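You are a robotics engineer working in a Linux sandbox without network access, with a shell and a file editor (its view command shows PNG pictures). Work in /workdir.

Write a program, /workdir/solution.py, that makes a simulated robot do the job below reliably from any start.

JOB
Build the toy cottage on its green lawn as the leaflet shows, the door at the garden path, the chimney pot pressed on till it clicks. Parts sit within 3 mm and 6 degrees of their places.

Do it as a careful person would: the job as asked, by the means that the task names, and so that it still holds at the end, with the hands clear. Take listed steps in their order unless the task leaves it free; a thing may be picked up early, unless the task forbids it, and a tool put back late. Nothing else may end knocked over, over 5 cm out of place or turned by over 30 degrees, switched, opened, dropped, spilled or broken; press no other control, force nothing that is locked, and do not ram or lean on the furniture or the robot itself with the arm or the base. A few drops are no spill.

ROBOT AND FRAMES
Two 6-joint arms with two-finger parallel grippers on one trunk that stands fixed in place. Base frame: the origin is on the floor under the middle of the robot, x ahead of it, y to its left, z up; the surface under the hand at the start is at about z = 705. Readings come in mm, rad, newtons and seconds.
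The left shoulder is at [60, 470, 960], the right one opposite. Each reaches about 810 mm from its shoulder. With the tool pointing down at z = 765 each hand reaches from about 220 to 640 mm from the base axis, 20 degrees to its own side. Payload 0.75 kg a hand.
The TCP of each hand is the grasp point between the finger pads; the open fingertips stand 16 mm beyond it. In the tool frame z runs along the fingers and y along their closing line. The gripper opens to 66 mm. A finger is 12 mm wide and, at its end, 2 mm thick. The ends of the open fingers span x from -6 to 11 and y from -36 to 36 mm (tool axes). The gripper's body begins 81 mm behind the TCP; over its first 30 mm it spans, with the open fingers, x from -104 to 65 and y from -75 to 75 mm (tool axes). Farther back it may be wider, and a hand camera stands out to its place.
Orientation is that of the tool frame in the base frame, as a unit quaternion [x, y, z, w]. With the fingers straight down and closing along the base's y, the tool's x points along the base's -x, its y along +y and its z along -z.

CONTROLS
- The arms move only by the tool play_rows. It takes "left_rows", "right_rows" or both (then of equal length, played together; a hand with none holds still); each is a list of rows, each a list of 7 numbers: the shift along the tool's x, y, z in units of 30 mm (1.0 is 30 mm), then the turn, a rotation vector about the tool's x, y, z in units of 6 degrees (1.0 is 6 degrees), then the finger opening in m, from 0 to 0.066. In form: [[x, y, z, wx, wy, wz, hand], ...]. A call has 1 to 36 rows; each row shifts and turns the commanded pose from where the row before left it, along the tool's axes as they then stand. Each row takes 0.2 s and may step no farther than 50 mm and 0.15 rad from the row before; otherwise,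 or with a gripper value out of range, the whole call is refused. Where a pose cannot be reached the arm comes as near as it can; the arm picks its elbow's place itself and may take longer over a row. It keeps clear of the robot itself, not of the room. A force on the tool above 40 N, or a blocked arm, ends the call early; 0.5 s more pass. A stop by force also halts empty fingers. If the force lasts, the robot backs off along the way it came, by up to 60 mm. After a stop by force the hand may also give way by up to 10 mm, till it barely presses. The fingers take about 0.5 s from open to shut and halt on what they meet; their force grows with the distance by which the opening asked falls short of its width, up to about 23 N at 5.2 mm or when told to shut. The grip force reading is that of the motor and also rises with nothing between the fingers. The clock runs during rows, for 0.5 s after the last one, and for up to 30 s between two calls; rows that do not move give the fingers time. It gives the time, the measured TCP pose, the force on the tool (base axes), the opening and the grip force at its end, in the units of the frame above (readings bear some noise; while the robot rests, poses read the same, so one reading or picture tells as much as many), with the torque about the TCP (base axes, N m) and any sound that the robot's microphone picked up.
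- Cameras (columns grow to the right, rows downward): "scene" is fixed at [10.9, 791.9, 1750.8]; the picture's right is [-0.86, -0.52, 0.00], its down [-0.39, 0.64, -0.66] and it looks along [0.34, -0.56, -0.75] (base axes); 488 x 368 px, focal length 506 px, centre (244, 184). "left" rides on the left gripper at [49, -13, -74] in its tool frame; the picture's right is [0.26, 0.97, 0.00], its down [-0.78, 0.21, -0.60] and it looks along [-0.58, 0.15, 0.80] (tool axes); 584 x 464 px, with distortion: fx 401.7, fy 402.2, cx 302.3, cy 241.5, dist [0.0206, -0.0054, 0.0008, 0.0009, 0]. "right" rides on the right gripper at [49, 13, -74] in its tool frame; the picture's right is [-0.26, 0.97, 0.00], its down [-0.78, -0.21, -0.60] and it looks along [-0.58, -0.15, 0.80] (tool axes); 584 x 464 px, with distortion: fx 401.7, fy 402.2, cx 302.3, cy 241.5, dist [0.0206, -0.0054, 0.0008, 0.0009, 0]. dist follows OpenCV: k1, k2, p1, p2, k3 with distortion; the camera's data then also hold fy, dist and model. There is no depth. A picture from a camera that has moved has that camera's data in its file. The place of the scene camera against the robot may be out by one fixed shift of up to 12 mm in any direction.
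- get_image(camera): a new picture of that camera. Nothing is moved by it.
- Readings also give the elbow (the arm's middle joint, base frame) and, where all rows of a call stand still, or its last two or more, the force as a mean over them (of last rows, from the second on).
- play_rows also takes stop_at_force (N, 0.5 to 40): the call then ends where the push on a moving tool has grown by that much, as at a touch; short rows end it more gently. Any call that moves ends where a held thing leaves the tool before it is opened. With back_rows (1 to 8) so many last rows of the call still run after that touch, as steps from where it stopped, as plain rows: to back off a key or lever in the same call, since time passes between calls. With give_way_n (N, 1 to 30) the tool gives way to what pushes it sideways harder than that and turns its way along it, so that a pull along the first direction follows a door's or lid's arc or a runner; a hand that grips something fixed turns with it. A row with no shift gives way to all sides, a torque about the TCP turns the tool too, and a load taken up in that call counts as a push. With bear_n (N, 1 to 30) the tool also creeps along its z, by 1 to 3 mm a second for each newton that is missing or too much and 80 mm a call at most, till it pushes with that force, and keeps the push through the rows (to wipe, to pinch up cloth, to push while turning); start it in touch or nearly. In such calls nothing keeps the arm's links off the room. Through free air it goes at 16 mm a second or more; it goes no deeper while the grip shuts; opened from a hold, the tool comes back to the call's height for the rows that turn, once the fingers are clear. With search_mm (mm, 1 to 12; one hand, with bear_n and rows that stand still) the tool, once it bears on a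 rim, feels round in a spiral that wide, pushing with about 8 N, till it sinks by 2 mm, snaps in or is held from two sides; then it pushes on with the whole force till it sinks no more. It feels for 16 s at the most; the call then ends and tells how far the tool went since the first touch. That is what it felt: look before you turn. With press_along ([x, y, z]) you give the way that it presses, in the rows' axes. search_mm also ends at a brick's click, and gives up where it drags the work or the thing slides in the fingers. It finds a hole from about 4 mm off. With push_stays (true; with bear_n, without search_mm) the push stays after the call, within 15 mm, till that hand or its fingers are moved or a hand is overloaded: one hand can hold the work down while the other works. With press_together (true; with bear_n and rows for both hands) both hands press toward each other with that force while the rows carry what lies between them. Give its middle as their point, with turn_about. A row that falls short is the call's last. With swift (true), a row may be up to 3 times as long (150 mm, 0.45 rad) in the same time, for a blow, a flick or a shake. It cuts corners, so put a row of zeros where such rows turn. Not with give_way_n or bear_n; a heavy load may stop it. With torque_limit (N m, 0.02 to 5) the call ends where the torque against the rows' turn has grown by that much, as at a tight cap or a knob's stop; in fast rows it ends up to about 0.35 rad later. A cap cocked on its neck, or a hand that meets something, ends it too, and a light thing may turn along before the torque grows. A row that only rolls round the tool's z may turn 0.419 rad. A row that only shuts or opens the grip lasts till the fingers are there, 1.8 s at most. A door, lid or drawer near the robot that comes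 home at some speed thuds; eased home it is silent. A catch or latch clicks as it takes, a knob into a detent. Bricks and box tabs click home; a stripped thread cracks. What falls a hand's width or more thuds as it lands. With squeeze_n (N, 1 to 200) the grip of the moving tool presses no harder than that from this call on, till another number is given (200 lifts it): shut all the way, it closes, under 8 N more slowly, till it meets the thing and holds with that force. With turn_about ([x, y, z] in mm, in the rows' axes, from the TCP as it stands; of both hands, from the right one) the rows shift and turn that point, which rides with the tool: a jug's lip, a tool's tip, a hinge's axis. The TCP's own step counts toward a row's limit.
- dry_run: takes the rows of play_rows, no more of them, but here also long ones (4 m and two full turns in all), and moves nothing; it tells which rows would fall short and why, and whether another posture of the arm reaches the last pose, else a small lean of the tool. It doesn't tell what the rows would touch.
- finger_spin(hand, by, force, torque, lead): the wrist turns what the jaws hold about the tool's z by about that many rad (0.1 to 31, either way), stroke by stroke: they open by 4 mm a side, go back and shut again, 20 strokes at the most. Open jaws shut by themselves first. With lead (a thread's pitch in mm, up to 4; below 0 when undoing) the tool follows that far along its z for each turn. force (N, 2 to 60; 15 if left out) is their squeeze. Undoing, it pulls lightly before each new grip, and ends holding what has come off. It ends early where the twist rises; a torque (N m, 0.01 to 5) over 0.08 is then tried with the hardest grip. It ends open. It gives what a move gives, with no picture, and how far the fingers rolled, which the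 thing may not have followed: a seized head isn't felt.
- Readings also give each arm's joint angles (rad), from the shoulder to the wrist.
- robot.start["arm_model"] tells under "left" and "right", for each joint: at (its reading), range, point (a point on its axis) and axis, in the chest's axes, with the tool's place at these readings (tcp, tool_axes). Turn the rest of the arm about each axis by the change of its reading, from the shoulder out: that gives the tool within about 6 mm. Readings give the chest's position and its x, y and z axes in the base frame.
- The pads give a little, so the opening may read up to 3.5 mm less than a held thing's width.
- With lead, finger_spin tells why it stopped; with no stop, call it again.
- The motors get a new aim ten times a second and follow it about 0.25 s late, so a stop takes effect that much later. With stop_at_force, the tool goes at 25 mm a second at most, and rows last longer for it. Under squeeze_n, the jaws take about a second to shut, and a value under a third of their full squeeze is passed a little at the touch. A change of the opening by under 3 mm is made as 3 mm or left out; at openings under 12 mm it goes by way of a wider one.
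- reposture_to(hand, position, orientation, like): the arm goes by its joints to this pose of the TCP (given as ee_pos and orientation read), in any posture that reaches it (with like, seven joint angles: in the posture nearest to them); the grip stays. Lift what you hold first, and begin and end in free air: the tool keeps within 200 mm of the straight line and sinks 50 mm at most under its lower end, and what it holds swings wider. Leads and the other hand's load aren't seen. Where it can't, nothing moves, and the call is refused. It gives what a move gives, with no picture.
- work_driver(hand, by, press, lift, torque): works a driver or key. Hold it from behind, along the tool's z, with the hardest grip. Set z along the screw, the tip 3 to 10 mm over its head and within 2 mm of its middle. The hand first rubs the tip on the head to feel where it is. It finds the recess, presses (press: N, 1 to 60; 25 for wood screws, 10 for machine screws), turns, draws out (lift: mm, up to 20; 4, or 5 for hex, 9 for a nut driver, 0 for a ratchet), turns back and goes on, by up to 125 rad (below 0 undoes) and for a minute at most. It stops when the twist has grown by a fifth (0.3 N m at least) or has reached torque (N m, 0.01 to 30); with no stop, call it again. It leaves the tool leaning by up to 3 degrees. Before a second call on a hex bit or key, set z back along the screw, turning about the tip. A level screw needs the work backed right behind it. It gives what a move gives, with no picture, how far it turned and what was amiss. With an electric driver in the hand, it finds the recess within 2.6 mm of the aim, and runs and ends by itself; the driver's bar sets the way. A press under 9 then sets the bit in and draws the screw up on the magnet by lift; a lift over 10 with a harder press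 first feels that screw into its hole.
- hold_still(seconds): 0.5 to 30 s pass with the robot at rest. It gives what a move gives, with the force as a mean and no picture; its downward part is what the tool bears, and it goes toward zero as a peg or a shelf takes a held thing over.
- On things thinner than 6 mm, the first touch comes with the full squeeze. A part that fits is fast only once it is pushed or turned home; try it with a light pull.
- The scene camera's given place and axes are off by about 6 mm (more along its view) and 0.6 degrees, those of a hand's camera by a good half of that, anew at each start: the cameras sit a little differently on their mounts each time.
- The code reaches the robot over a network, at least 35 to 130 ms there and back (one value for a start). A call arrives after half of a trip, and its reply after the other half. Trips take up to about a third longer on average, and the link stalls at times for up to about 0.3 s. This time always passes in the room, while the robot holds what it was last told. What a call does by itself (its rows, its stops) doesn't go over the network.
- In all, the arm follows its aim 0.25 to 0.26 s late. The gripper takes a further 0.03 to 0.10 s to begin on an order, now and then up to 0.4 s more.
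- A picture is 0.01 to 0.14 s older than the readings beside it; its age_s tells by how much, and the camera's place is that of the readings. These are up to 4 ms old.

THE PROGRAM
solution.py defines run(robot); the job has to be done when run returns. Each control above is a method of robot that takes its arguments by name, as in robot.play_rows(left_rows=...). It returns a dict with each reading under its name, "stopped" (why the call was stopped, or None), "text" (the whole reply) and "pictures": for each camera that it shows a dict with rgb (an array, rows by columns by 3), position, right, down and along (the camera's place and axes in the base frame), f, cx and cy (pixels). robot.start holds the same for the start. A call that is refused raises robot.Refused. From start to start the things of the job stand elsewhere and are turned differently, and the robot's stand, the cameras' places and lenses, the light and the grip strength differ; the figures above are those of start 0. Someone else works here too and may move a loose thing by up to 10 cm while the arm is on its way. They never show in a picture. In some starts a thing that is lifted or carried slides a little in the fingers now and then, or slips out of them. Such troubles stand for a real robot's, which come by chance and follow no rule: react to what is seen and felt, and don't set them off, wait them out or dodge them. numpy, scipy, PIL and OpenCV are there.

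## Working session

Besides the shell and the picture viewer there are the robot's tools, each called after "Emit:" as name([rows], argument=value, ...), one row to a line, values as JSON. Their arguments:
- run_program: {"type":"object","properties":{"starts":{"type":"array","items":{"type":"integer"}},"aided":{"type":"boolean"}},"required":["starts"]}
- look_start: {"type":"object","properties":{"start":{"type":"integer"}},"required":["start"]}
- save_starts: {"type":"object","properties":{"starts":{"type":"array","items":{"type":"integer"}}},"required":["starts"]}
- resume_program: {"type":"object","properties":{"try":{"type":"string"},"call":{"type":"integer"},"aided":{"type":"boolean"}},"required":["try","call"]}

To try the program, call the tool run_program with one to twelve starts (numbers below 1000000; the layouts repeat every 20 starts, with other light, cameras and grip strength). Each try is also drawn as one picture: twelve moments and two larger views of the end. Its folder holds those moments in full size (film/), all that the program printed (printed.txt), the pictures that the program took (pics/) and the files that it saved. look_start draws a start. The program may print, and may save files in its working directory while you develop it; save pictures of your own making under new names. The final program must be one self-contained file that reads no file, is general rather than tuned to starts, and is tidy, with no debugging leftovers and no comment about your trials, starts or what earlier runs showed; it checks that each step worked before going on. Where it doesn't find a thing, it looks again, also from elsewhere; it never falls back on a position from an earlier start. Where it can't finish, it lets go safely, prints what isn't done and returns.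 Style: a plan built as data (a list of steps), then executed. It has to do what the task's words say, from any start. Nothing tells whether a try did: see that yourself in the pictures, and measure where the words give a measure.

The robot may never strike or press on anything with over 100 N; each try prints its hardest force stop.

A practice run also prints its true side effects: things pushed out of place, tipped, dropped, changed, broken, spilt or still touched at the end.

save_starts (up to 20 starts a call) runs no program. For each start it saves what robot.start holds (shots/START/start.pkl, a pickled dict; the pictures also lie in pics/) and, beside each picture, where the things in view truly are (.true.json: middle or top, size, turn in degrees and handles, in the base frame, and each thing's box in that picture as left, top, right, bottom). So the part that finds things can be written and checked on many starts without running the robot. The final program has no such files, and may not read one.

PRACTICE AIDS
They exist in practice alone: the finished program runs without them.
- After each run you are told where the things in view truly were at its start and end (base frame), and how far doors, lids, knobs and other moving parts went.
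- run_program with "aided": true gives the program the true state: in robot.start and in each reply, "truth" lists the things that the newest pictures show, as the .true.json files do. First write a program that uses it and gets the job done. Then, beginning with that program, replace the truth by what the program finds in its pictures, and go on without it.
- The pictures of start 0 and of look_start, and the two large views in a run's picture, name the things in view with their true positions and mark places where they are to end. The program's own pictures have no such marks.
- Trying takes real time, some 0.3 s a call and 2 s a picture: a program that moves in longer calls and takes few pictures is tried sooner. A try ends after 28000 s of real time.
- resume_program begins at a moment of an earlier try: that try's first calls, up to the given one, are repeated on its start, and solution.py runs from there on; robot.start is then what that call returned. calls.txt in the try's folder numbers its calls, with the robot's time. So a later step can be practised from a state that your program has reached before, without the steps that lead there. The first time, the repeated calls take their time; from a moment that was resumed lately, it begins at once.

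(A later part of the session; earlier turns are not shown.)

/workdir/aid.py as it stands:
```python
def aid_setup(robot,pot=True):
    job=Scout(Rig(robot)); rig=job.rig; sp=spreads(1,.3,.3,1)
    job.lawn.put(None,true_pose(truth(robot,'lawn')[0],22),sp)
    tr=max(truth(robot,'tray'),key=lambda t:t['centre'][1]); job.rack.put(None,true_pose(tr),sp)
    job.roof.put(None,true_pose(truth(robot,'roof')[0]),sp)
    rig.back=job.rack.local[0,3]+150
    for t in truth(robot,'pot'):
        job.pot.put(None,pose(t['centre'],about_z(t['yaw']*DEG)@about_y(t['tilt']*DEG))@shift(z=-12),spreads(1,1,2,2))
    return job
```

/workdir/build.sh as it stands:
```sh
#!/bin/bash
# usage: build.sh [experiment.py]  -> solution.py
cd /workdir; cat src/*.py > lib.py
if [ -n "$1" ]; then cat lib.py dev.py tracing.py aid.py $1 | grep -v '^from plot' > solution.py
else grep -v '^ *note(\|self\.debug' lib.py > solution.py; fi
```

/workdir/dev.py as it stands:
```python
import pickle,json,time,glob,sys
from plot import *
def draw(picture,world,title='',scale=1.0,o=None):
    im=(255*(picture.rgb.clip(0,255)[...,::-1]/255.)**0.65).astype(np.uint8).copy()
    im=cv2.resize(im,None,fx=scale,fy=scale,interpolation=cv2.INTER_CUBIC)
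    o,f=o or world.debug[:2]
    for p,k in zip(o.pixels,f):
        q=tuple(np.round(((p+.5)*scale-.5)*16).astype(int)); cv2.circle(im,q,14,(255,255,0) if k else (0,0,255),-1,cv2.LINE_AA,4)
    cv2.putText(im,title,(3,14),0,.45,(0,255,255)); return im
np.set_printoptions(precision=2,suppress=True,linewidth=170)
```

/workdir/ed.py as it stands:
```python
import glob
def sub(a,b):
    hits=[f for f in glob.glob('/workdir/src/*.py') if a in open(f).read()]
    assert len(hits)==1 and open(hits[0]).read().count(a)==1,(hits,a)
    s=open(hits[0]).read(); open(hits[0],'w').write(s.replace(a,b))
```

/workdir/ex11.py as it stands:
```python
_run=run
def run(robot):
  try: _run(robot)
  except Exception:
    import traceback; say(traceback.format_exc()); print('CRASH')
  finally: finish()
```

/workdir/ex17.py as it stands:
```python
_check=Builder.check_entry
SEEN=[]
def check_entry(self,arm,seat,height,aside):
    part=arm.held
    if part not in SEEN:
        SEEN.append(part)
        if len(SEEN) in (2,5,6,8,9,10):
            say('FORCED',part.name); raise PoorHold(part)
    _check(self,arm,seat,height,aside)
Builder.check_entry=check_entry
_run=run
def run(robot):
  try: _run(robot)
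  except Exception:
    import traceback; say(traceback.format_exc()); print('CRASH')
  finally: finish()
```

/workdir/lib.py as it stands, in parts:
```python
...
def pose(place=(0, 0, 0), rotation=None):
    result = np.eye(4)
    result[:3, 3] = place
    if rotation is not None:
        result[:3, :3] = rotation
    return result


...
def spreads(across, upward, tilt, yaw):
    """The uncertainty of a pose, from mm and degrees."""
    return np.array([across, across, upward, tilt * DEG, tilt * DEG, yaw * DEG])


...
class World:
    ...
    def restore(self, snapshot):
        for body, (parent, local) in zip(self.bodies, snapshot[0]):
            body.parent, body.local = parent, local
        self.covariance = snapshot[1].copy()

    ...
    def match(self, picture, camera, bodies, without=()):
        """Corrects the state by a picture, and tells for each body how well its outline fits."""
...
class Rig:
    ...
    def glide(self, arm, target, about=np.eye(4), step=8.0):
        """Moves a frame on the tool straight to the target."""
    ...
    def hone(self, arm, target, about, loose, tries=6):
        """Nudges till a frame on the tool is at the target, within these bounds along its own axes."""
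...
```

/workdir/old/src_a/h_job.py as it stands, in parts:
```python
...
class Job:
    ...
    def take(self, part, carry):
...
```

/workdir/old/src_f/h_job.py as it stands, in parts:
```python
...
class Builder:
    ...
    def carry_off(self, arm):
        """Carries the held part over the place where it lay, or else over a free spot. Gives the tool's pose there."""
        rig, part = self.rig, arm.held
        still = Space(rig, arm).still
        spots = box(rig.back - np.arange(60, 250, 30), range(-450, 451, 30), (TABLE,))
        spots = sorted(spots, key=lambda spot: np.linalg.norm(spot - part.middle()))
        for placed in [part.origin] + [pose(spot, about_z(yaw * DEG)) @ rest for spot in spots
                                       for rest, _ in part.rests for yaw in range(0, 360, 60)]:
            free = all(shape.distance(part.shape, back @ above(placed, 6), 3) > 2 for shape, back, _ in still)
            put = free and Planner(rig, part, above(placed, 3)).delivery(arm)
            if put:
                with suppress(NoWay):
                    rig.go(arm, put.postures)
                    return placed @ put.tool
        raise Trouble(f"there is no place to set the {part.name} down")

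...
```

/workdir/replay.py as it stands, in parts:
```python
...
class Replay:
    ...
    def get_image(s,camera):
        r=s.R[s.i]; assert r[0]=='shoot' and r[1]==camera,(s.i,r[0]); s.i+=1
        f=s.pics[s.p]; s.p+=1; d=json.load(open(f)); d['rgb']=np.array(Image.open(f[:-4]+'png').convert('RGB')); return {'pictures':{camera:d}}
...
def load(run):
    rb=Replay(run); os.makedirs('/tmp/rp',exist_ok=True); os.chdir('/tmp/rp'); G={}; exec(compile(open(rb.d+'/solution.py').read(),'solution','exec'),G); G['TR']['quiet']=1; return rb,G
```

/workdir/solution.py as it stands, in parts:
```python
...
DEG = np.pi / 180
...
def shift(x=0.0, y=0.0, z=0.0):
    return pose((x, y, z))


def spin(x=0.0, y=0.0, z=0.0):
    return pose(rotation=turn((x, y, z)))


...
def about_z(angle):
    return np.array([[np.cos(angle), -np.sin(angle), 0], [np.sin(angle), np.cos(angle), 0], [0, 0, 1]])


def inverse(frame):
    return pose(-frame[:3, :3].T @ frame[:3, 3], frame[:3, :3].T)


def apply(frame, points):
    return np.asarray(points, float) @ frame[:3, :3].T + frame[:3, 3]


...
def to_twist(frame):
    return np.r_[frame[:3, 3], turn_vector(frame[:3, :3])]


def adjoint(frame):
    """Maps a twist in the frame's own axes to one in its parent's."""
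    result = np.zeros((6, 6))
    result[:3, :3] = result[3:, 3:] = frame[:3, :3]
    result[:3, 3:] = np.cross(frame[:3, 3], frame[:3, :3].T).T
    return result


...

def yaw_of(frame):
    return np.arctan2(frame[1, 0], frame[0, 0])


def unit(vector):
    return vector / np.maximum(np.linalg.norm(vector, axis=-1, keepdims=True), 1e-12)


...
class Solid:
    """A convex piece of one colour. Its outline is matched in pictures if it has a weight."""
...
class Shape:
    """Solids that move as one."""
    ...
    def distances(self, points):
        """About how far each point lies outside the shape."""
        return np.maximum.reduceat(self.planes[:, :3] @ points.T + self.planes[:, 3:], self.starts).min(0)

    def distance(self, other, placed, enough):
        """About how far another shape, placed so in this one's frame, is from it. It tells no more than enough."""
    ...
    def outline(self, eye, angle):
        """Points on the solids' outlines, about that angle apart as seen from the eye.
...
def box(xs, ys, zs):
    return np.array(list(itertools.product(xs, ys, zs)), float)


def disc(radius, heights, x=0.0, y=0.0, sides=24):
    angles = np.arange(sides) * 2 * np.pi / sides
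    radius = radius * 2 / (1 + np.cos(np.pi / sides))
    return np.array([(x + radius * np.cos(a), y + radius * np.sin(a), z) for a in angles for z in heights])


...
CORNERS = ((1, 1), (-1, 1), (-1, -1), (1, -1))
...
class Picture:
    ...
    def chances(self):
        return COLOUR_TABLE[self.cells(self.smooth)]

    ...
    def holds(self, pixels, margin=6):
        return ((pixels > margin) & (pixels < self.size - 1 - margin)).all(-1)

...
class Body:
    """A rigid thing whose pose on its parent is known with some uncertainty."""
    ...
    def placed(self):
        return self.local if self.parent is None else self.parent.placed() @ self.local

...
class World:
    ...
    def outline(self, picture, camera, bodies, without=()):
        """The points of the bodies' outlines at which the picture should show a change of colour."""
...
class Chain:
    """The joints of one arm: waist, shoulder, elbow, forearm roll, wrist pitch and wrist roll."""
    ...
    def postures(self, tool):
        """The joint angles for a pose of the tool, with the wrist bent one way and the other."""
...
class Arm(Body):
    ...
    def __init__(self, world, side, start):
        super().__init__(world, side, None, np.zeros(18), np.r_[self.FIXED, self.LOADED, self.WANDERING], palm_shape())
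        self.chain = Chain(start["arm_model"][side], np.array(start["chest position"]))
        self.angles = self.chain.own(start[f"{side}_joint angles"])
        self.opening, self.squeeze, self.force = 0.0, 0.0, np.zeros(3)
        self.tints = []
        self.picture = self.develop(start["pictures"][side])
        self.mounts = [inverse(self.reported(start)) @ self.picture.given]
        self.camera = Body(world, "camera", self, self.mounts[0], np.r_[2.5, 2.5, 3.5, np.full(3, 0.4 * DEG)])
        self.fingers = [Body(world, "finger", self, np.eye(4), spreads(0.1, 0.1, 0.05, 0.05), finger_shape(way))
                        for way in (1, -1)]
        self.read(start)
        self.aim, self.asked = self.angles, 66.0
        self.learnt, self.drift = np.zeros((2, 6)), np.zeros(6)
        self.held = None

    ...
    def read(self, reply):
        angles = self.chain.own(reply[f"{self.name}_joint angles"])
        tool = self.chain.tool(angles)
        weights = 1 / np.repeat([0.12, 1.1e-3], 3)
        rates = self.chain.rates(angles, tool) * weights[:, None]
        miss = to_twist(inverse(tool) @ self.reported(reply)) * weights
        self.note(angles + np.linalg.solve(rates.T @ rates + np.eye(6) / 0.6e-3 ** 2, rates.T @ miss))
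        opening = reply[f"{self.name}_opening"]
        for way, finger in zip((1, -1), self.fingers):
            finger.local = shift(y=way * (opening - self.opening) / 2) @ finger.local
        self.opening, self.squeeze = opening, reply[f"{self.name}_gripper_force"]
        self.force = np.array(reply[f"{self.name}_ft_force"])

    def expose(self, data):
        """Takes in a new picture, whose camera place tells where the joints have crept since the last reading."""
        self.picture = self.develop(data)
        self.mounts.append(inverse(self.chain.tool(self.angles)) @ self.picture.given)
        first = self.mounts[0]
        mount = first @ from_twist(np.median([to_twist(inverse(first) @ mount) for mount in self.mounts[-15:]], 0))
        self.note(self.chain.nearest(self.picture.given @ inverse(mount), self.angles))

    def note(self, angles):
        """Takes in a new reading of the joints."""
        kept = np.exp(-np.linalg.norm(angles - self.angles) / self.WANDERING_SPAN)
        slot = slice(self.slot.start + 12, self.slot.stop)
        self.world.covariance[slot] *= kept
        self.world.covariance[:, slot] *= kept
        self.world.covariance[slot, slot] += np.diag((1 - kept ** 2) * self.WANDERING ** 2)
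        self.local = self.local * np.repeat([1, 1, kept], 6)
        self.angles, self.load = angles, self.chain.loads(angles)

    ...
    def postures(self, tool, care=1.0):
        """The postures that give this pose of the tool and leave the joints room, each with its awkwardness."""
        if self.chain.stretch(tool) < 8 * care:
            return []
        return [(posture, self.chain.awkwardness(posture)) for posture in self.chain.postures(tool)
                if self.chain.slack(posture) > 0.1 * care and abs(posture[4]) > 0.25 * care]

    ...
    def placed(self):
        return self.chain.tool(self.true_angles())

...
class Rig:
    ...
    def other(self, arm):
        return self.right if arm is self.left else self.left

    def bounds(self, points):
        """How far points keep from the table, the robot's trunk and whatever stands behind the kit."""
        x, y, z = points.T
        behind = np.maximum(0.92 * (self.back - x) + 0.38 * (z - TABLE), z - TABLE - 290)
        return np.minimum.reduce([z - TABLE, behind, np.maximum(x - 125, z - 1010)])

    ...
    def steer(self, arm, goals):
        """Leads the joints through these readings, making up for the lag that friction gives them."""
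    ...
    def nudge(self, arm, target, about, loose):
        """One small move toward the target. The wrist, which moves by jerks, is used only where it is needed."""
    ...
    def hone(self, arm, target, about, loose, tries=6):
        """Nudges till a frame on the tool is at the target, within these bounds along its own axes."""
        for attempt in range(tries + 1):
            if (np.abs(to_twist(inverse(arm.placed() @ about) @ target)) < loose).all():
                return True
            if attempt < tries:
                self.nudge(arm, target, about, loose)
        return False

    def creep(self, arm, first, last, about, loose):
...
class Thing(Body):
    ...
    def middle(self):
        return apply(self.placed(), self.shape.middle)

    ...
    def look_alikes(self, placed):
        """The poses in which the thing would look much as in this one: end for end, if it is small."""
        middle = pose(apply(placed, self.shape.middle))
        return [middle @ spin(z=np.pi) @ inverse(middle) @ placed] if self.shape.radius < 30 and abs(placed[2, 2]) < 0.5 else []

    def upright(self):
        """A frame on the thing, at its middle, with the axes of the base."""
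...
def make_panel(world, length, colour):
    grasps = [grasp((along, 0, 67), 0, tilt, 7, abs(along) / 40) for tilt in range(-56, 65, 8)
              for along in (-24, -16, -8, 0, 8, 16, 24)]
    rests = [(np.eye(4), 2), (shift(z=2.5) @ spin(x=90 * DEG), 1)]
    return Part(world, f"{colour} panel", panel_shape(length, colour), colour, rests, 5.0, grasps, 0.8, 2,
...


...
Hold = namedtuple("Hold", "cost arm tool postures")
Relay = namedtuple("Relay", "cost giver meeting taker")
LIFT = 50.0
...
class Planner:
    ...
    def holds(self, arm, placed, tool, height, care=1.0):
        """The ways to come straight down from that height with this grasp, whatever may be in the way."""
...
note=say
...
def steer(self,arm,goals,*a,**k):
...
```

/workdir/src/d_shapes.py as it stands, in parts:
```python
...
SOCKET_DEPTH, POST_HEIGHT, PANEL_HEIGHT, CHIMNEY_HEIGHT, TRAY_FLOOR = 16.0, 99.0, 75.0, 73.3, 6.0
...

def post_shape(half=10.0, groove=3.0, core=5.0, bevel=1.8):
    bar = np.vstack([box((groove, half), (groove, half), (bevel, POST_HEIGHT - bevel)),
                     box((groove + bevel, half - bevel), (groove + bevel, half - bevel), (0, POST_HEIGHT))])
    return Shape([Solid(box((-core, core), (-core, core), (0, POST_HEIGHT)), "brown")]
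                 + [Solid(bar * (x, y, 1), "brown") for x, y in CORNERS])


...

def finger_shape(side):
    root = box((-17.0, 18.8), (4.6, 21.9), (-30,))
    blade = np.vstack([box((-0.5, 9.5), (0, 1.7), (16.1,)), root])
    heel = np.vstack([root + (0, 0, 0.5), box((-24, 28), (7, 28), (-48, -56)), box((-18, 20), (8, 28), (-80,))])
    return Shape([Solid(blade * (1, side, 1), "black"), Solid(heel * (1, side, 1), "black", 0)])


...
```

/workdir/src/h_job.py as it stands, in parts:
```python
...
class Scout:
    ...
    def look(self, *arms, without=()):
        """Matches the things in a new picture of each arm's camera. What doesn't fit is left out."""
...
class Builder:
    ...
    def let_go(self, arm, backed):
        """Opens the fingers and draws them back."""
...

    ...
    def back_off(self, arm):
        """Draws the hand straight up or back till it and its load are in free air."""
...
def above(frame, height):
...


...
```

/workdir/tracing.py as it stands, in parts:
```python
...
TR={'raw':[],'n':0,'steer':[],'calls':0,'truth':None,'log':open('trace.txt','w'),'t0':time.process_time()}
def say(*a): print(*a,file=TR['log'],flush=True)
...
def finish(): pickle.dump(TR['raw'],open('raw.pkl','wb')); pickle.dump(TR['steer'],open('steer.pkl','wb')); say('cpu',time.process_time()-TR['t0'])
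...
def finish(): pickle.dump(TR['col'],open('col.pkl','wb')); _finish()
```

View /workdir/runs/037_start129/film.png

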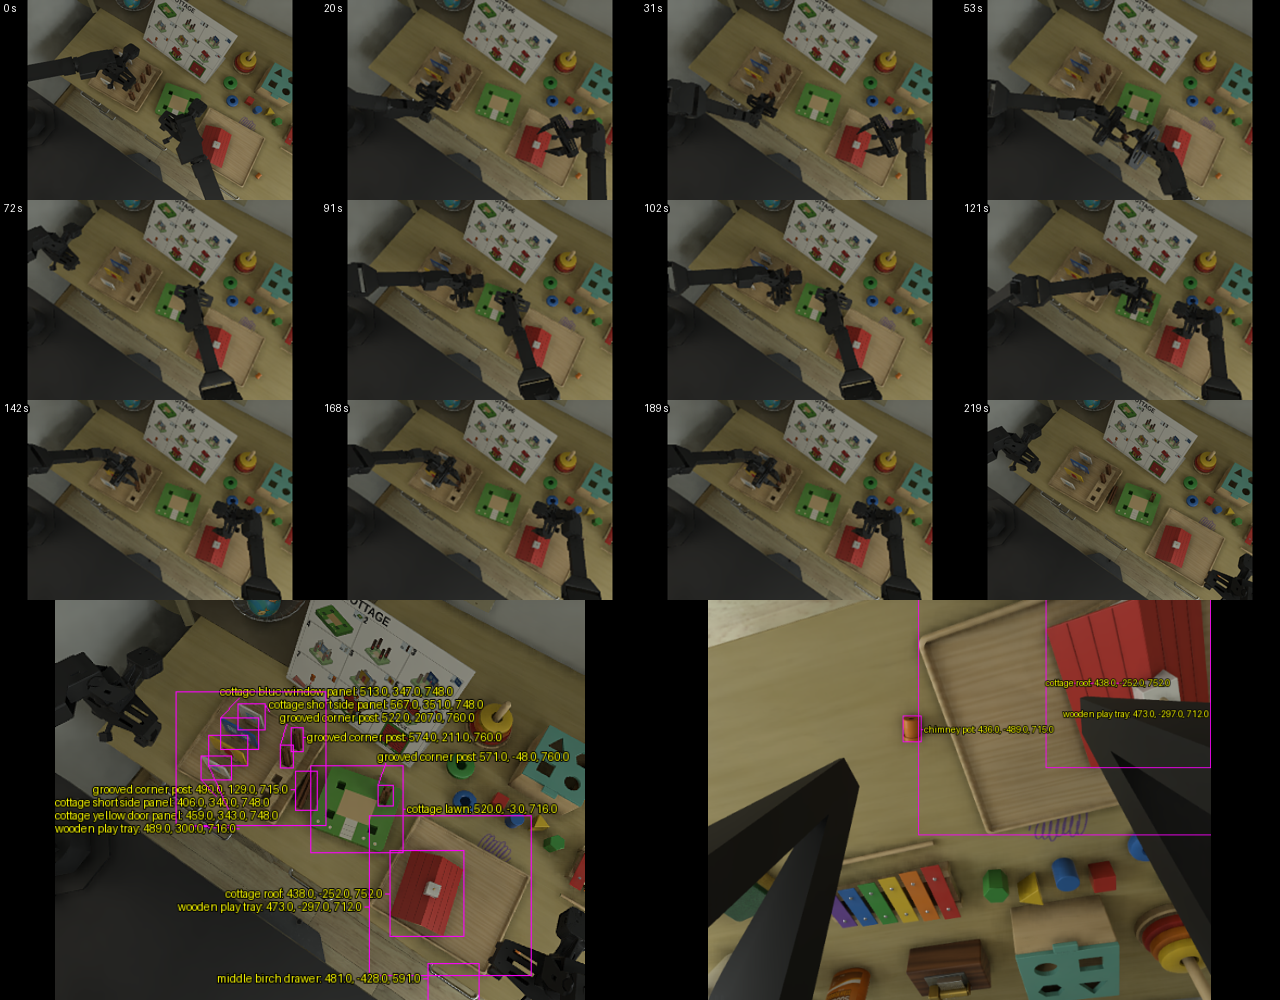

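```bash
cd /workdir && grep -n "no free way" -B14 -A8 runs/037_start113/trace.txt | cut -c1-200
```

```text
362-pickup left 1.9 [  33.5    0.    69.9   -0.  -132.    -0. ]
363-  match d200 call 500 left yellow panel 0.97/76 finger 0.99/77 finger 0.96/72
364-  match d201 call 502 left yellow panel 0.98/80 finger 1.00/77 finger 0.81/72
365-gripped 3.8 [-0.35  0.56 -0.5   0.08  0.   -0.02]
366-  match d202 call 506 left yellow panel 0.89/78 finger 0.88/51 finger 0.96/27
367-relay 1.2 [  0.18   0.    76.93   0.   156.     0.  ]
368-  REFUSED reposture_to it found no way there; nothing moved left [ 361.  -35. 1061.] [1.   0.31 0.   1.36 0.14 0.69 2.27]
369-  match d203 call 512 left lawn 0.97/47 post 1.00/13 post 1.00/7 yellow panel 0.65/79 blue panel 1.00/7 roof 0.80/38 finger 0.88/51 finger 1.00/27
370-  match d204 call 512 left yellow panel 0.64/79
371-  match d205 call 519 right post 1.00/5 yellow panel 0.73/66 finger 0.98/56 finger 0.81/72
372-  match d206 call 522 right post 0.52/10 post 1.00/12 yellow panel 0.80/85 blue panel 1.00/10 finger 1.00/37 finger 0.91/81
373-gripped 3.8 [ 0.25 -0.14  0.2   0.16  0.1  -0.07]
374-  match d207 call 530 right post 0.81/16 post 1.00/5 yellow panel 0.76/82 blue panel 1.00/11 finger 0.96/45 finger 0.84/63
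375-put right 0.3 [  0.19   0.01  76.59  -0.13 155.92  -0.1 ]
376:TROUBLE the left arm finds no free way
377-put right 0.3 [  0.19   0.01  76.59  -0.13 155.92  -0.1 ]
378-vantage [ 0.53  0.89  0.93  0.64  1.2  -2.24]
379-  match d208 call 538 right post 1.00/19 post 0.94/31 white panel 1.00/23 yellow panel 0.50/81 blue panel 1.00/6 finger 0.61/45 finger 0.89/63
380-  match d209 call 539 left lawn 0.95/42 post 0.75/55 post 0.74/41 post 0.85/13 post 1.00/51 white panel 1.00/25 yellow panel 0.87/92 blue panel 0.79/28 white panel 0.36/14 roof 0.87/61 finger 1.00
381-  match d210 call 541 right post 1.00/21 post 0.85/34 white panel 0.96/24 yellow panel 0.49/81 blue panel 0.86/6 finger 0.59/45 finger 0.91/63
382-  match d211 call 542 left lawn 0.97/42 post 0.75/55 post 0.83/41 post 0.86/14 post 1.00/51 white panel 1.00/25 yellow panel 0.89/90 blue panel 0.80/30 white panel 0.86/14 roof 0.91/45 finger 1.00
383-align 0 [1.92 0.11 6.43 0.15 0.13 0.11]
384-  match d212 call 545 right post 1.00/23 post 0.90/41 white panel 0.68/25 yellow panel 0.56/81 blue panel 0.90/9 finger 0.59/45 finger 0.91/63
```

```bash
cd /workdir && python3 - <<'E'
from ed import sub
sub('''            self.let_go(arm, behind)
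''','''            self.let_go(arm, behind)
            self.back_off(arm)
''')
sub('''        """Carries the held part over the place where it first lay, or else over a free spot, and gives that pose."""''','''        """Carries the held part over a free spot, and gives its pose there. All but posts go back where they lay."""''')
sub('''        for placed in itertools.chain([part.origin], free):''','''        for placed in itertools.chain([] if part in self.scout.posts else [part.origin], free):''')
sub('''            self.rig.glide(arm, above(placed, 24), arm.held.local)
            self.rig.hone(arm, above(placed, 20), arm.held.local, spreads(0.5, 2.0, 0.7, 0.7))
''','''            self.rig.glide(arm, above(placed, 22), arm.held.local)
            self.scout.look(arm)
            self.rig.hone(arm, above(placed, 14), arm.held.local, spreads(0.5, 2.0, 0.7, 0.7))
''')
E
./build.sh ex17.py; grep -n "for rest, _ in part.rests" -B4 -A3 src/h_job.py
```

```text
521-        still = Space(rig, arm).still
522-        spots = box(rig.back - np.arange(60, 250, 30), range(-450, 451, 30), (TABLE,))
523-        places = (pose(spot, about_z(yaw * DEG)) @ rest
524-                  for spot in sorted(spots, key=lambda spot: np.linalg.norm(spot - part.middle()))
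525:                  for rest, _ in part.rests for yaw in range(0, 360, 60))
526-        free = (placed for placed in places
527-                if all(shape.distance(part.shape, back @ above(placed, 6), 3) > 2 for shape, back, _ in still))
528-        for placed in itertools.chain([] if part in self.scout.posts else [part.origin], free):
```

```bash
cd /workdir && python3 - <<'E'
from ed import sub
sub('''        places = (pose(spot, about_z(yaw * DEG)) @ rest
                  for spot in sorted(spots, key=lambda spot: np.linalg.norm(spot - part.middle()))
                  for rest, _ in part.rests for yaw in range(0, 360, 60))
''','''        spots = sorted(spots, key=lambda spot: np.linalg.norm(spot - part.middle()))
        places = (pose(spot, about_z(yaw * DEG)) for spot in spots for yaw in range(0, 360, 60))
''')
sub('''                if all(shape.distance(part.shape, back @ above(placed, 6), 3) > 2 for shape, back, _ in still))''','''                if all(shape.distance(part.shape, back @ placed, 16) > 15 for shape, back, _ in still))''')
E
./build.sh; awk 'length>120 {print FILENAME":"FNR": "length}' solution.py; python3 - <<'E'
import ast,re,collections
src=open('/workdir/solution.py').read(); t=ast.parse(src)
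names=collections.Counter(re.findall(r'[A-Za-z_]\w*',src))
for n in ast.walk(t):
    if isinstance(n,(ast.FunctionDef,ast.ClassDef)) and names[n.name]<2: print('unused def',n.name)
    if isinstance(n,ast.Attribute) and isinstance(n.ctx,ast.Store):
        loads=[m for m in ast.walk(t) if isinstance(m,ast.Attribute) and m.attr==n.attr and isinstance(m.ctx,ast.Load)]
        if not loads: print('unused attr',n.attr,n.lineno)
    if isinstance(n,ast.FunctionDef):
        st={m.id for m in ast.walk(n) if isinstance(m,ast.Name) and isinstance(m.ctx,ast.Store)}|{a.arg for a in n.args.args}
        ld={m.id for m in ast.walk(n) if isinstance(m,ast.Name) and isinstance(m.ctx,ast.Load)}
        if st-ld-{'_','self'}: print('unused local',n.name,st-ld-{'_','self'})
for n in t.body:
    if isinstance(n,ast.Assign):
        for m in ast.walk(n.targets[0]):
            if isinstance(m,ast.Name) and names[m.id]<2: print('unused const',m.id)
E
```

```text
solution.py:316: 121
solution.py:466: 122
solution.py:472: 122
solution.py:592: 123
solution.py:657: 148
solution.py:665: 125
solution.py:941: 130
solution.py:1098: 127
solution.py:1166: 122
solution.py:1228: 128
solution.py:1386: 121
solution.py:1419: 121
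solution.py:1467: 125
unused def yaw_of
unused def run
unused local bounds {'y'}
unused attr squeeze 791
unused attr squeeze 826
```

```bash
cd /workdir && for n in 316 466 472 592 657 665 941 1098 1166 1228 1386 1419 1467; do sed -n "${n}p" solution.py; done; cat dev.py | head -30; grep -n "doubt(\|\.hold\b\|\.hone(" solution.py | head -20
```

```text
        suits *= np.clip(contrast / 0.12 - 0.3, 0, 1) * (here >= before) * (here > after) * self.holds(lines[:, 4:-4], 4)
            result[outline.owners == number] = outline.per_twist[outline.owners == number] @ (body.response() - of_camera)
        rows = outline.per_twist @ adjoint(frame) * (np.sqrt(outline.weights / self.POINTS_ALIKE) / outline.blur)[:, None]
            scores = shown * self.chances[rows, columns, colours] @ counts - 0.2 * shown * self.open[rows, columns] @ areas
def roof_shape(half=82.0, wide=64.9, ridge=57.3, eave=9.6, thick=4.5, stack=13.85, top=73.3, peg=2.75, tip=82.0, bx=78.5, by=60.5, bz=8.0, gx=70.0):
                  Solid(np.vstack([disc(peg, (top, tip - 1.5), sides=12), disc(peg - 1.4, (tip,), sides=12)]), "wood", 0.5)])
                least = min(least, shape.distances(apply(inverse(placed), self.their_links)).min() - Chain.THICKNESS - self.APART)
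                self.steer(arm, list(np.linspace(arm.angles, reading, int(np.abs(reading - arm.angles).max() / 0.05) + 2)[1:]))
        for azimuth, tilt, roll, distance in itertools.product(range(0, 360, 24), (15, 32, 46, 57, 67), range(0, 360, 36),
        return [middle @ spin(z=np.pi) @ inverse(middle) @ placed] if self.shape.radius < 30 and abs(placed[2, 2]) < 0.5 else []
            relays += [Relay((giver_cost + taker_cost) / 2, take, giver_posture, Hold(0.0, taker, tool, [taker_posture]))
        self.panels = [make_panel(world, *kind) for kind in ((69, "white"), (99, "yellow"), (99, "blue"), (69, "white"))]
                options += [(cost + rank + lean / 30 + np.linalg.norm(away) / 200 + 0.1 * np.abs(posture - arm.angles).sum(),
import pickle,json,time,glob,sys
from plot import *
def draw(picture,world,title='',scale=1.0,o=None):
    im=(255*(picture.rgb.clip(0,255)[...,::-1]/255.)**0.65).astype(np.uint8).copy()
    im=cv2.resize(im,None,fx=scale,fy=scale,interpolation=cv2.INTER_CUBIC)
    o,f=o or world.debug[:2]
    for p,k in zip(o.pixels,f):
        q=tuple(np.round(((p+.5)*scale-.5)*16).astype(int)); cv2.circle(im,q,14,(255,255,0) if k else (0,0,255),-1,cv2.LINE_AA,4)
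    cv2.putText(im,title,(3,14),0,.45,(0,255,255)); return im
np.set_printoptions(precision=2,suppress=True,linewidth=170)
380:    def doubt(self, other, about=np.eye(4)):
1579:            rig.hone(arm, target, np.eye(4), loose, 3)
1666:            self.rig.hone(arm, target(), part.local @ about, loose, 4)
1684:                rig.hone(arm, above(target, height + 2.5), frame, loose, 4)
1913:            self.rig.hone(arm, above(placed, 14), arm.held.local, spreads(0.5, 2.0, 0.7, 0.7))
```

```bash
cd /workdir && python3 - <<'E'
from ed import sub
sub('''        suits *= np.clip(contrast / 0.12 - 0.3, 0, 1) * (here >= before) * (here > after) * self.holds(lines[:, 4:-4], 4)
''','''        peaks = (here >= before) & (here > after) & self.holds(lines[:, 4:-4], 4)
        suits *= np.clip(contrast / 0.12 - 0.3, 0, 1) * peaks
''')
sub('''            result[outline.owners == number] = outline.per_twist[outline.owners == number] @ (body.response() - of_camera)
''','''            own = outline.owners == number
            result[own] = outline.per_twist[own] @ (body.response() - of_camera)
''')
sub('''        rows = outline.per_twist @ adjoint(frame) * (np.sqrt(outline.weights / self.POINTS_ALIKE) / outline.blur)[:, None]
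''','''        sharpness = np.sqrt(outline.weights / self.POINTS_ALIKE) / outline.blur
        rows = outline.per_twist @ adjoint(frame) * sharpness[:, None]
''')
sub('''            scores = shown * self.chances[rows, columns, colours] @ counts - 0.2 * shown * self.open[rows, columns] @ areas
''','''            scores = shown * self.chances[rows, columns, colours] @ counts
            scores -= 0.2 * shown * self.open[rows, columns] @ areas
''')
s=open('src/d_shapes.py').read()
a=s.index('def post_shape'); b=s.index('def finger_shape')
s=s[:a]+'''def post_shape():
    half, groove, core, bevel = 10.0, 3.0, 5.0, 1.8
    bar = np.vstack([box((groove, half), (groove, half), (bevel, POST_HEIGHT - bevel)),
                     box((groove + bevel, half - bevel), (groove + bevel, half - bevel), (0, POST_HEIGHT))])
    return Shape([Solid(box((-core, core), (-core, core), (0, POST_HEIGHT)), "brown")]
                 + [Solid(bar * (x, y, 1), "brown") for x, y in CORNERS])


def panel_shape(length, colour):
    return Shape([Solid(box((-length / 2, length / 2), (-2.5, 2.5), (0, PANEL_HEIGHT)), colour)])


def roof_shape():
    ends, wide, ridge, eave, thick = (-82.0, 82.0), 64.9, 57.3, 9.6, 4.5
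    inward = thick * unit(np.array([0, eave - ridge, -wide]))
    slope = np.vstack([box(ends, (0,), (ridge, ridge - thick)), box(ends, (wide,), (eave,)),
                       box(ends, (wide,), (eave,)) + inward])
    gables = np.vstack([box((-70, 70), (0,), (ridge - thick,)), box((-70, 70), (-58.5, 58.5), (8,))])
    board = box((-78.5, 78.5), (-60.5, 60.5), (0, 8))
    chimney = box((-13.85, 13.85), (-13.85, 13.85), (30, CHIMNEY_HEIGHT))
    peg = np.vstack([disc(2.75, (CHIMNEY_HEIGHT, 80.5), sides=12), disc(1.35, (82,), sides=12)])
    return Shape([Solid(slope, "red"), Solid(slope * (1, -1, 1), "red"), Solid(gables, "white", 0),
                  Solid(board, "wood", 0), Solid(chimney, "white"), Solid(peg, "wood", 0.5)])


def pot_shape():
    body = np.vstack([disc(8.4, (0,)), disc(8.9, (0.5, 20))])
    rim = np.vstack([disc(9.5, (20, 24)), disc(10, (20.5, 23.5))])
    return Shape([Solid(body, "orange"), Solid(rim, "orange")])


'''+s[b:]
open('src/d_shapes.py','w').write(s)
sub('''                least = min(least, shape.distances(apply(inverse(placed), self.their_links)).min() - Chain.THICKNESS - self.APART)
''','''                apart = shape.distances(apply(inverse(placed), self.their_links)).min()
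                least = min(least, apart - Chain.THICKNESS - self.APART)
''')
sub('''                self.steer(arm, list(np.linspace(arm.angles, reading, int(np.abs(reading - arm.angles).max() / 0.05) + 2)[1:]))
''','''                count = int(np.abs(reading - arm.angles).max() / 0.05) + 2
                self.steer(arm, list(np.linspace(arm.angles, reading, count)[1:]))
''')
sub('''        for azimuth, tilt, roll, distance in itertools.product(range(0, 360, 24), (15, 32, 46, 57, 67), range(0, 360, 36),
                                                               distances):
''','''        for azimuth, tilt, roll, distance in itertools.product(range(0, 360, 24), (15, 32, 46, 57, 67),
                                                               range(0, 360, 36), distances):
''')
sub('''        middle = pose(apply(placed, self.shape.middle))
        return [middle @ spin(z=np.pi) @ inverse(middle) @ placed] if self.shape.radius < 30 and abs(placed[2, 2]) < 0.5 else []
''','''        middle = pose(apply(placed, self.shape.middle))
        small_and_lying = self.shape.radius < 30 and abs(placed[2, 2]) < 0.5
        return [middle @ spin(z=np.pi) @ inverse(middle) @ placed] if small_and_lying else []
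''')
sub('''            relays += [Relay((giver_cost + taker_cost) / 2, take, giver_posture, Hold(0.0, taker, tool, [taker_posture]))
                       for giver_posture, giver_cost in giver.postures(placed @ take.tool)
                       for taker_posture, taker_cost in taker.postures(placed @ tool @ shift(z=-LIFT))]
''','''            relays += [Relay((giver_cost + taker_cost) / 2, take, giving, Hold(0.0, taker, tool, [taking]))
                       for giving, giver_cost in giver.postures(placed @ take.tool)
                       for taking, taker_cost in taker.postures(placed @ tool @ shift(z=-LIFT))]
''')
sub('''        self.panels = [make_panel(world, *kind) for kind in ((69, "white"), (99, "yellow"), (99, "blue"), (69, "white"))]
''','''        self.panels = [make_panel(world, length, colour)
                       for length, colour in ((69, "white"), (99, "yellow"), (99, "blue"), (69, "white"))]
''')
sub('''                options += [(cost + rank + lean / 30 + np.linalg.norm(away) / 200 + 0.1 * np.abs(posture - arm.angles).sum(),
                             arm, posture) for posture, cost
                            in arm.postures(pose(point - distance * axes[:, 2], axes) @ inverse(arm.camera.local))]
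''','''                tool = pose(point - distance * axes[:, 2], axes) @ inverse(arm.camera.local)
                effort = rank + lean / 30 + np.linalg.norm(away) / 200
                options += [(cost + effort + 0.1 * np.abs(posture - arm.angles).sum(), arm, posture)
                            for posture, cost in arm.postures(tool)]
''')
sub('''        x, y, z = points.T
        behind''','''        x, _, z = points.T
        behind''')
sub('self.opening, self.squeeze, self.force = 0.0, 0.0, np.zeros(3)','self.opening, self.force = 0.0, np.zeros(3)')
sub('''        self.opening, self.squeeze = opening, reply[f"{self.name}_gripper_force"]
        self.force = np.array(reply[f"{self.name}_ft_force"])
''','''        self.opening, self.force = opening, np.array(reply[f"{self.name}_ft_force"])
''')
sub('''def yaw_of(frame):
    return np.arctan2(frame[1, 0], frame[0, 0])


''','')
sub('''
    def doubt(self, other, about=np.eye(4)):
        """The standard deviations of the pose of a frame on the body, relative to another body."""
        response = adjoint(inverse(self.placed() @ about)) @ (self.response() - other.response())
        return np.sqrt(np.maximum(np.diag(response @ self.world.covariance @ response.T), 0))
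''','')
sub('''        for attempt in range(tries + 1):
            if (np.abs(to_twist(inverse(arm.placed() @ about) @ target)) < loose).all():
                return True
            if attempt < tries:
                self.nudge(arm, target, about, loose)
        return False
''','''        for _ in range(tries):
            if (np.abs(to_twist(inverse(arm.placed() @ about) @ target)) < loose).all():
                break
            self.nudge(arm, target, about, loose)
''')
sub('''    def note(self, angles):''','''    def take_in(self, angles):''')
sub('self.note(angles + np.linalg','self.take_in(angles + np.linalg')
sub('self.note(self.chain.nearest','self.take_in(self.chain.nearest')
open('dev.py','a').write('''
def yaw_of(frame): return np.arctan2(frame[1, 0], frame[0, 0])
def _doubt(self, other, about=np.eye(4)):
    response = adjoint(inverse(self.placed() @ about)) @ (self.response() - other.response())
    return np.sqrt(np.maximum(np.diag(response @ self.world.covariance @ response.T), 0))
Body.doubt=_doubt
''')
E
./build.sh; awk 'length>120 {print FILENAME":"FNR": "length}' solution.py; head -5 fit.py; ./build.sh ex17.py; python3 t80.py 3
```

```text
from lib import *
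exec(open('dev.py').read())
from scipy.spatial import cKDTree
def fit(groups,params,sig,its=5,reach=4):
    """groups: list of (world, [view]); view=(picture,camera,bodies,setup); setup(params) sets shapes/opening. All world states persist (no jitter model)."""
 3 [401. 100.] l 7/0.2 s36   |l 0/0.1 s83   |l 0/0.1 s59   |l 0/0.0 s131  |l 0/0.1 s44   |l 0/0.2 s52   |l 0/0.1 s96   |l 0/0.1 s113  |r32/1.2 s35   |r50/0.8 s51   
```

```bash
cd /workdir && python3 - <<'E'
from ed import sub
sub('''                self.world.restore(before)
                matches.update(self.world.match(picture, arm.camera, fitting, without))
''','''                self.world.restore(before)
                matches.update(self.world.match(picture, arm.camera, fitting, without) if fitting else {})
''')
sub('''        except Trouble as trouble:
            print(f"Gave up: {trouble}.")''','''        except Exception as trouble:
            note('EXC', __import__('traceback').format_exc())
            print(f"Gave up: {trouble}.")''')
E
./build.sh ex17.py
```

```text
(no output)
```

Emit:
run_program(starts=[129], aided=true)

```text
start 129: the program ran to its end; ended at 1023 s after 877 calls; force stops 0; side effects: none; picture: runs/038_start129/film.png
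truly, at the start (base frame, mm): cottage lawn middle [520.0, -3.0, 716.0], turned -77.0 degrees; grooved corner post middle [417.0, 200.0, 760.0], turned -86.0 degrees; grooved corner post middle [469.0, 203.0, 760.0], turned -86.0 degrees; grooved corner post middle [521.0, 207.0, 760.0], turned -86.0 degrees; grooved corner post middle [573.0, 210.0, 760.0], turned -86.0 degrees; cottage blue window panel middle [513.0, 347.0, 748.0], turned -86.0 degrees; cottage short side panel middle [405.0, 340.0, 748.0], turned -86.0 degrees; cottage short side panel middle [566.0, 350.0, 748.0], turned -86.0 degrees; cottage yellow door panel middle [459.0, 343.0, 748.0], turned -86.0 degrees; cottage roof middle [438.0, -252.0, 752.0], turned 12.0 degrees; chimney pot middle [436.0, -489.0, 715.0], turned -118.0 degrees; wooden play tray middle [489.0, 300.0, 716.0], turned -86.0 degrees; wooden play tray middle [473.0, -297.0, 712.0], turned -87.0 degrees; left birch drawer middle [481.0, -6.0, 591.0], slid to 0.0 (shut 0.0, open 304.0); leaflet middle [805.0, 140.0, 838.0], turned -95.0 degrees
truly, at the end (base frame, mm): cottage lawn middle [520.0, -3.0, 716.0], turned -77.0 degrees; cottage roof middle [518.0, -2.0, 843.0], turned 102.0 degrees; chimney pot middle [518.0, -2.0, 888.0], turned -128.0 degrees; wooden play tray middle [473.0, -297.0, 712.0], turned -87.0 degrees; wooden play tray middle [489.0, 300.0, 716.0], turned -86.0 degrees; middle birch drawer middle [481.0, -428.0, 591.0], slid to 0.0 (shut 0.0, open 304.0)
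truly, parts that move: left birch drawer slides from 0 (shut) to 304 (open) mm: 0 at the start, 0 to 0 on the way, 0 at the end; middle birch drawer slides from 0 (shut) to 304 (open) mm: 0 at the start, 0 to 0 on the way, 0 at the end; top grey drawer slides from 0 (shut) to 296 (open) mm: 0 at the start, 0 to 0 on the way, 0 at the end
post: the post is not held as it has to be
blue panel: the blue panel is not held as it has to be
white panel: the white panel is not held as it has to be
yellow panel: the yellow panel is not held as it has to be
roof: the roof is not held as it has to be
pot: the pot is not held as it has to be
The cottage is built.
```

```bash
cd /workdir && ls runs/038_start129 | grep -v "^d[0-9]"; ls runs/038_start129/pics | tail -4; ls runs/036_start114/pics | tail -3; grep -h "SEATED roof" runs/02[4-8]*/trace.txt runs/03*/trace.txt | awk '{print}' | sed 's/\[/ /g; s/\]/ /g' | awk '{printf "%.1f ", sqrt($4*$4+$5*$5)} END {print ""}'
```

```text
calls.txt
col.pkl
film
film.png
pics
printed.txt
raw.pkl
solution.py
steer.pkl
trace.txt
932_right.json
932_right.png
935_left.json
935_left.png
534_right.png
537_right.json
537_right.png
0.6 0.1 0.0 0.4 0.9 0.1 0.0 0.9 0.5 0.2 0.3 0.0 0.1 0.4 0.3 0.1 0.1 1.0 0.0 0.3 0.2 0.0 0.7 0.1 0.6 0.3 0.7 0.4 0.5 0.2 0.8 0.8 0.4 0.8 0.7 0.8 0.4 0.6 0.1 0.5 0.5 0.3 0.6 0.2 0.6 0.2 0.4 0.1 0.2 0.5 0.6 1.0 0.4 1.0 0.5 0.8 0.3 0.7 0.4 0.7 0.4 0.4 2.1 0.6 
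```

```bash
cd /workdir && python3 - <<'E'
import pickle
L=pickle.load(open('layouts.pkl','rb'))
for t in L[0][:3]: print(t)
E
cat > ex18.py <<'E'
def report(robot,cams):
    for cam in cams:
        T=robot.get_image(camera=cam).get('truth') or []
        L=[t for t in T if 'lawn' in t['name']]
        if L: TR['lawn']=L[0]
        L=TR.get('lawn')
        if not L: continue
        back=inverse(pose(L['centre'],about_z(L['yaw']*DEG)))
        for t in T:
            p=apply(back,t['centre'])
            if np.abs(p[:2]).max()<80 and p[2]>20: say('TRUE',cam,t['name'].split()[-2:],np.round(p,1),'yaw %.1f'%((t['yaw']-L['yaw']+45)%90-45),'tilt',t.get('tilt'))
_run=run
def run(robot):
  try:
    _run(robot); report(robot,('scene','left','right'))
  except Exception:
    import traceback; say(traceback.format_exc()); print('CRASH')
  finally: finish()
E
./build.sh ex18.py
```

```text
{'name': 'cottage lawn', 'centre': [441.0, -9.0, 716.0], 'size': [190.0, 170.0, 22.0], 'yaw': -101.0, 'tilt': 0, 'foot_top_z': [705.0, 727.0], 'box': [-5, -2, 140, 119]}
{'name': 'grooved corner post', 'centre': [355.0, 195.0, 760.0], 'size': [20.0, 20.0, 99.0], 'yaw': -91.0, 'tilt': 0, 'foot_top_z': [711.0, 810.0], 'box': [225, 3, 267, 55]}
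{'name': 'grooved corner post', 'centre': [407.0, 194.0, 760.0], 'size': [20.0, 20.0, 99.0], 'yaw': -91.0, 'tilt': 0, 'foot_top_z': [711.0, 810.0], 'box': [211, 67, 253, 124]}
```

```bash
cd /workdir && ./build.sh ex11.py
```

```text
(no output)
```

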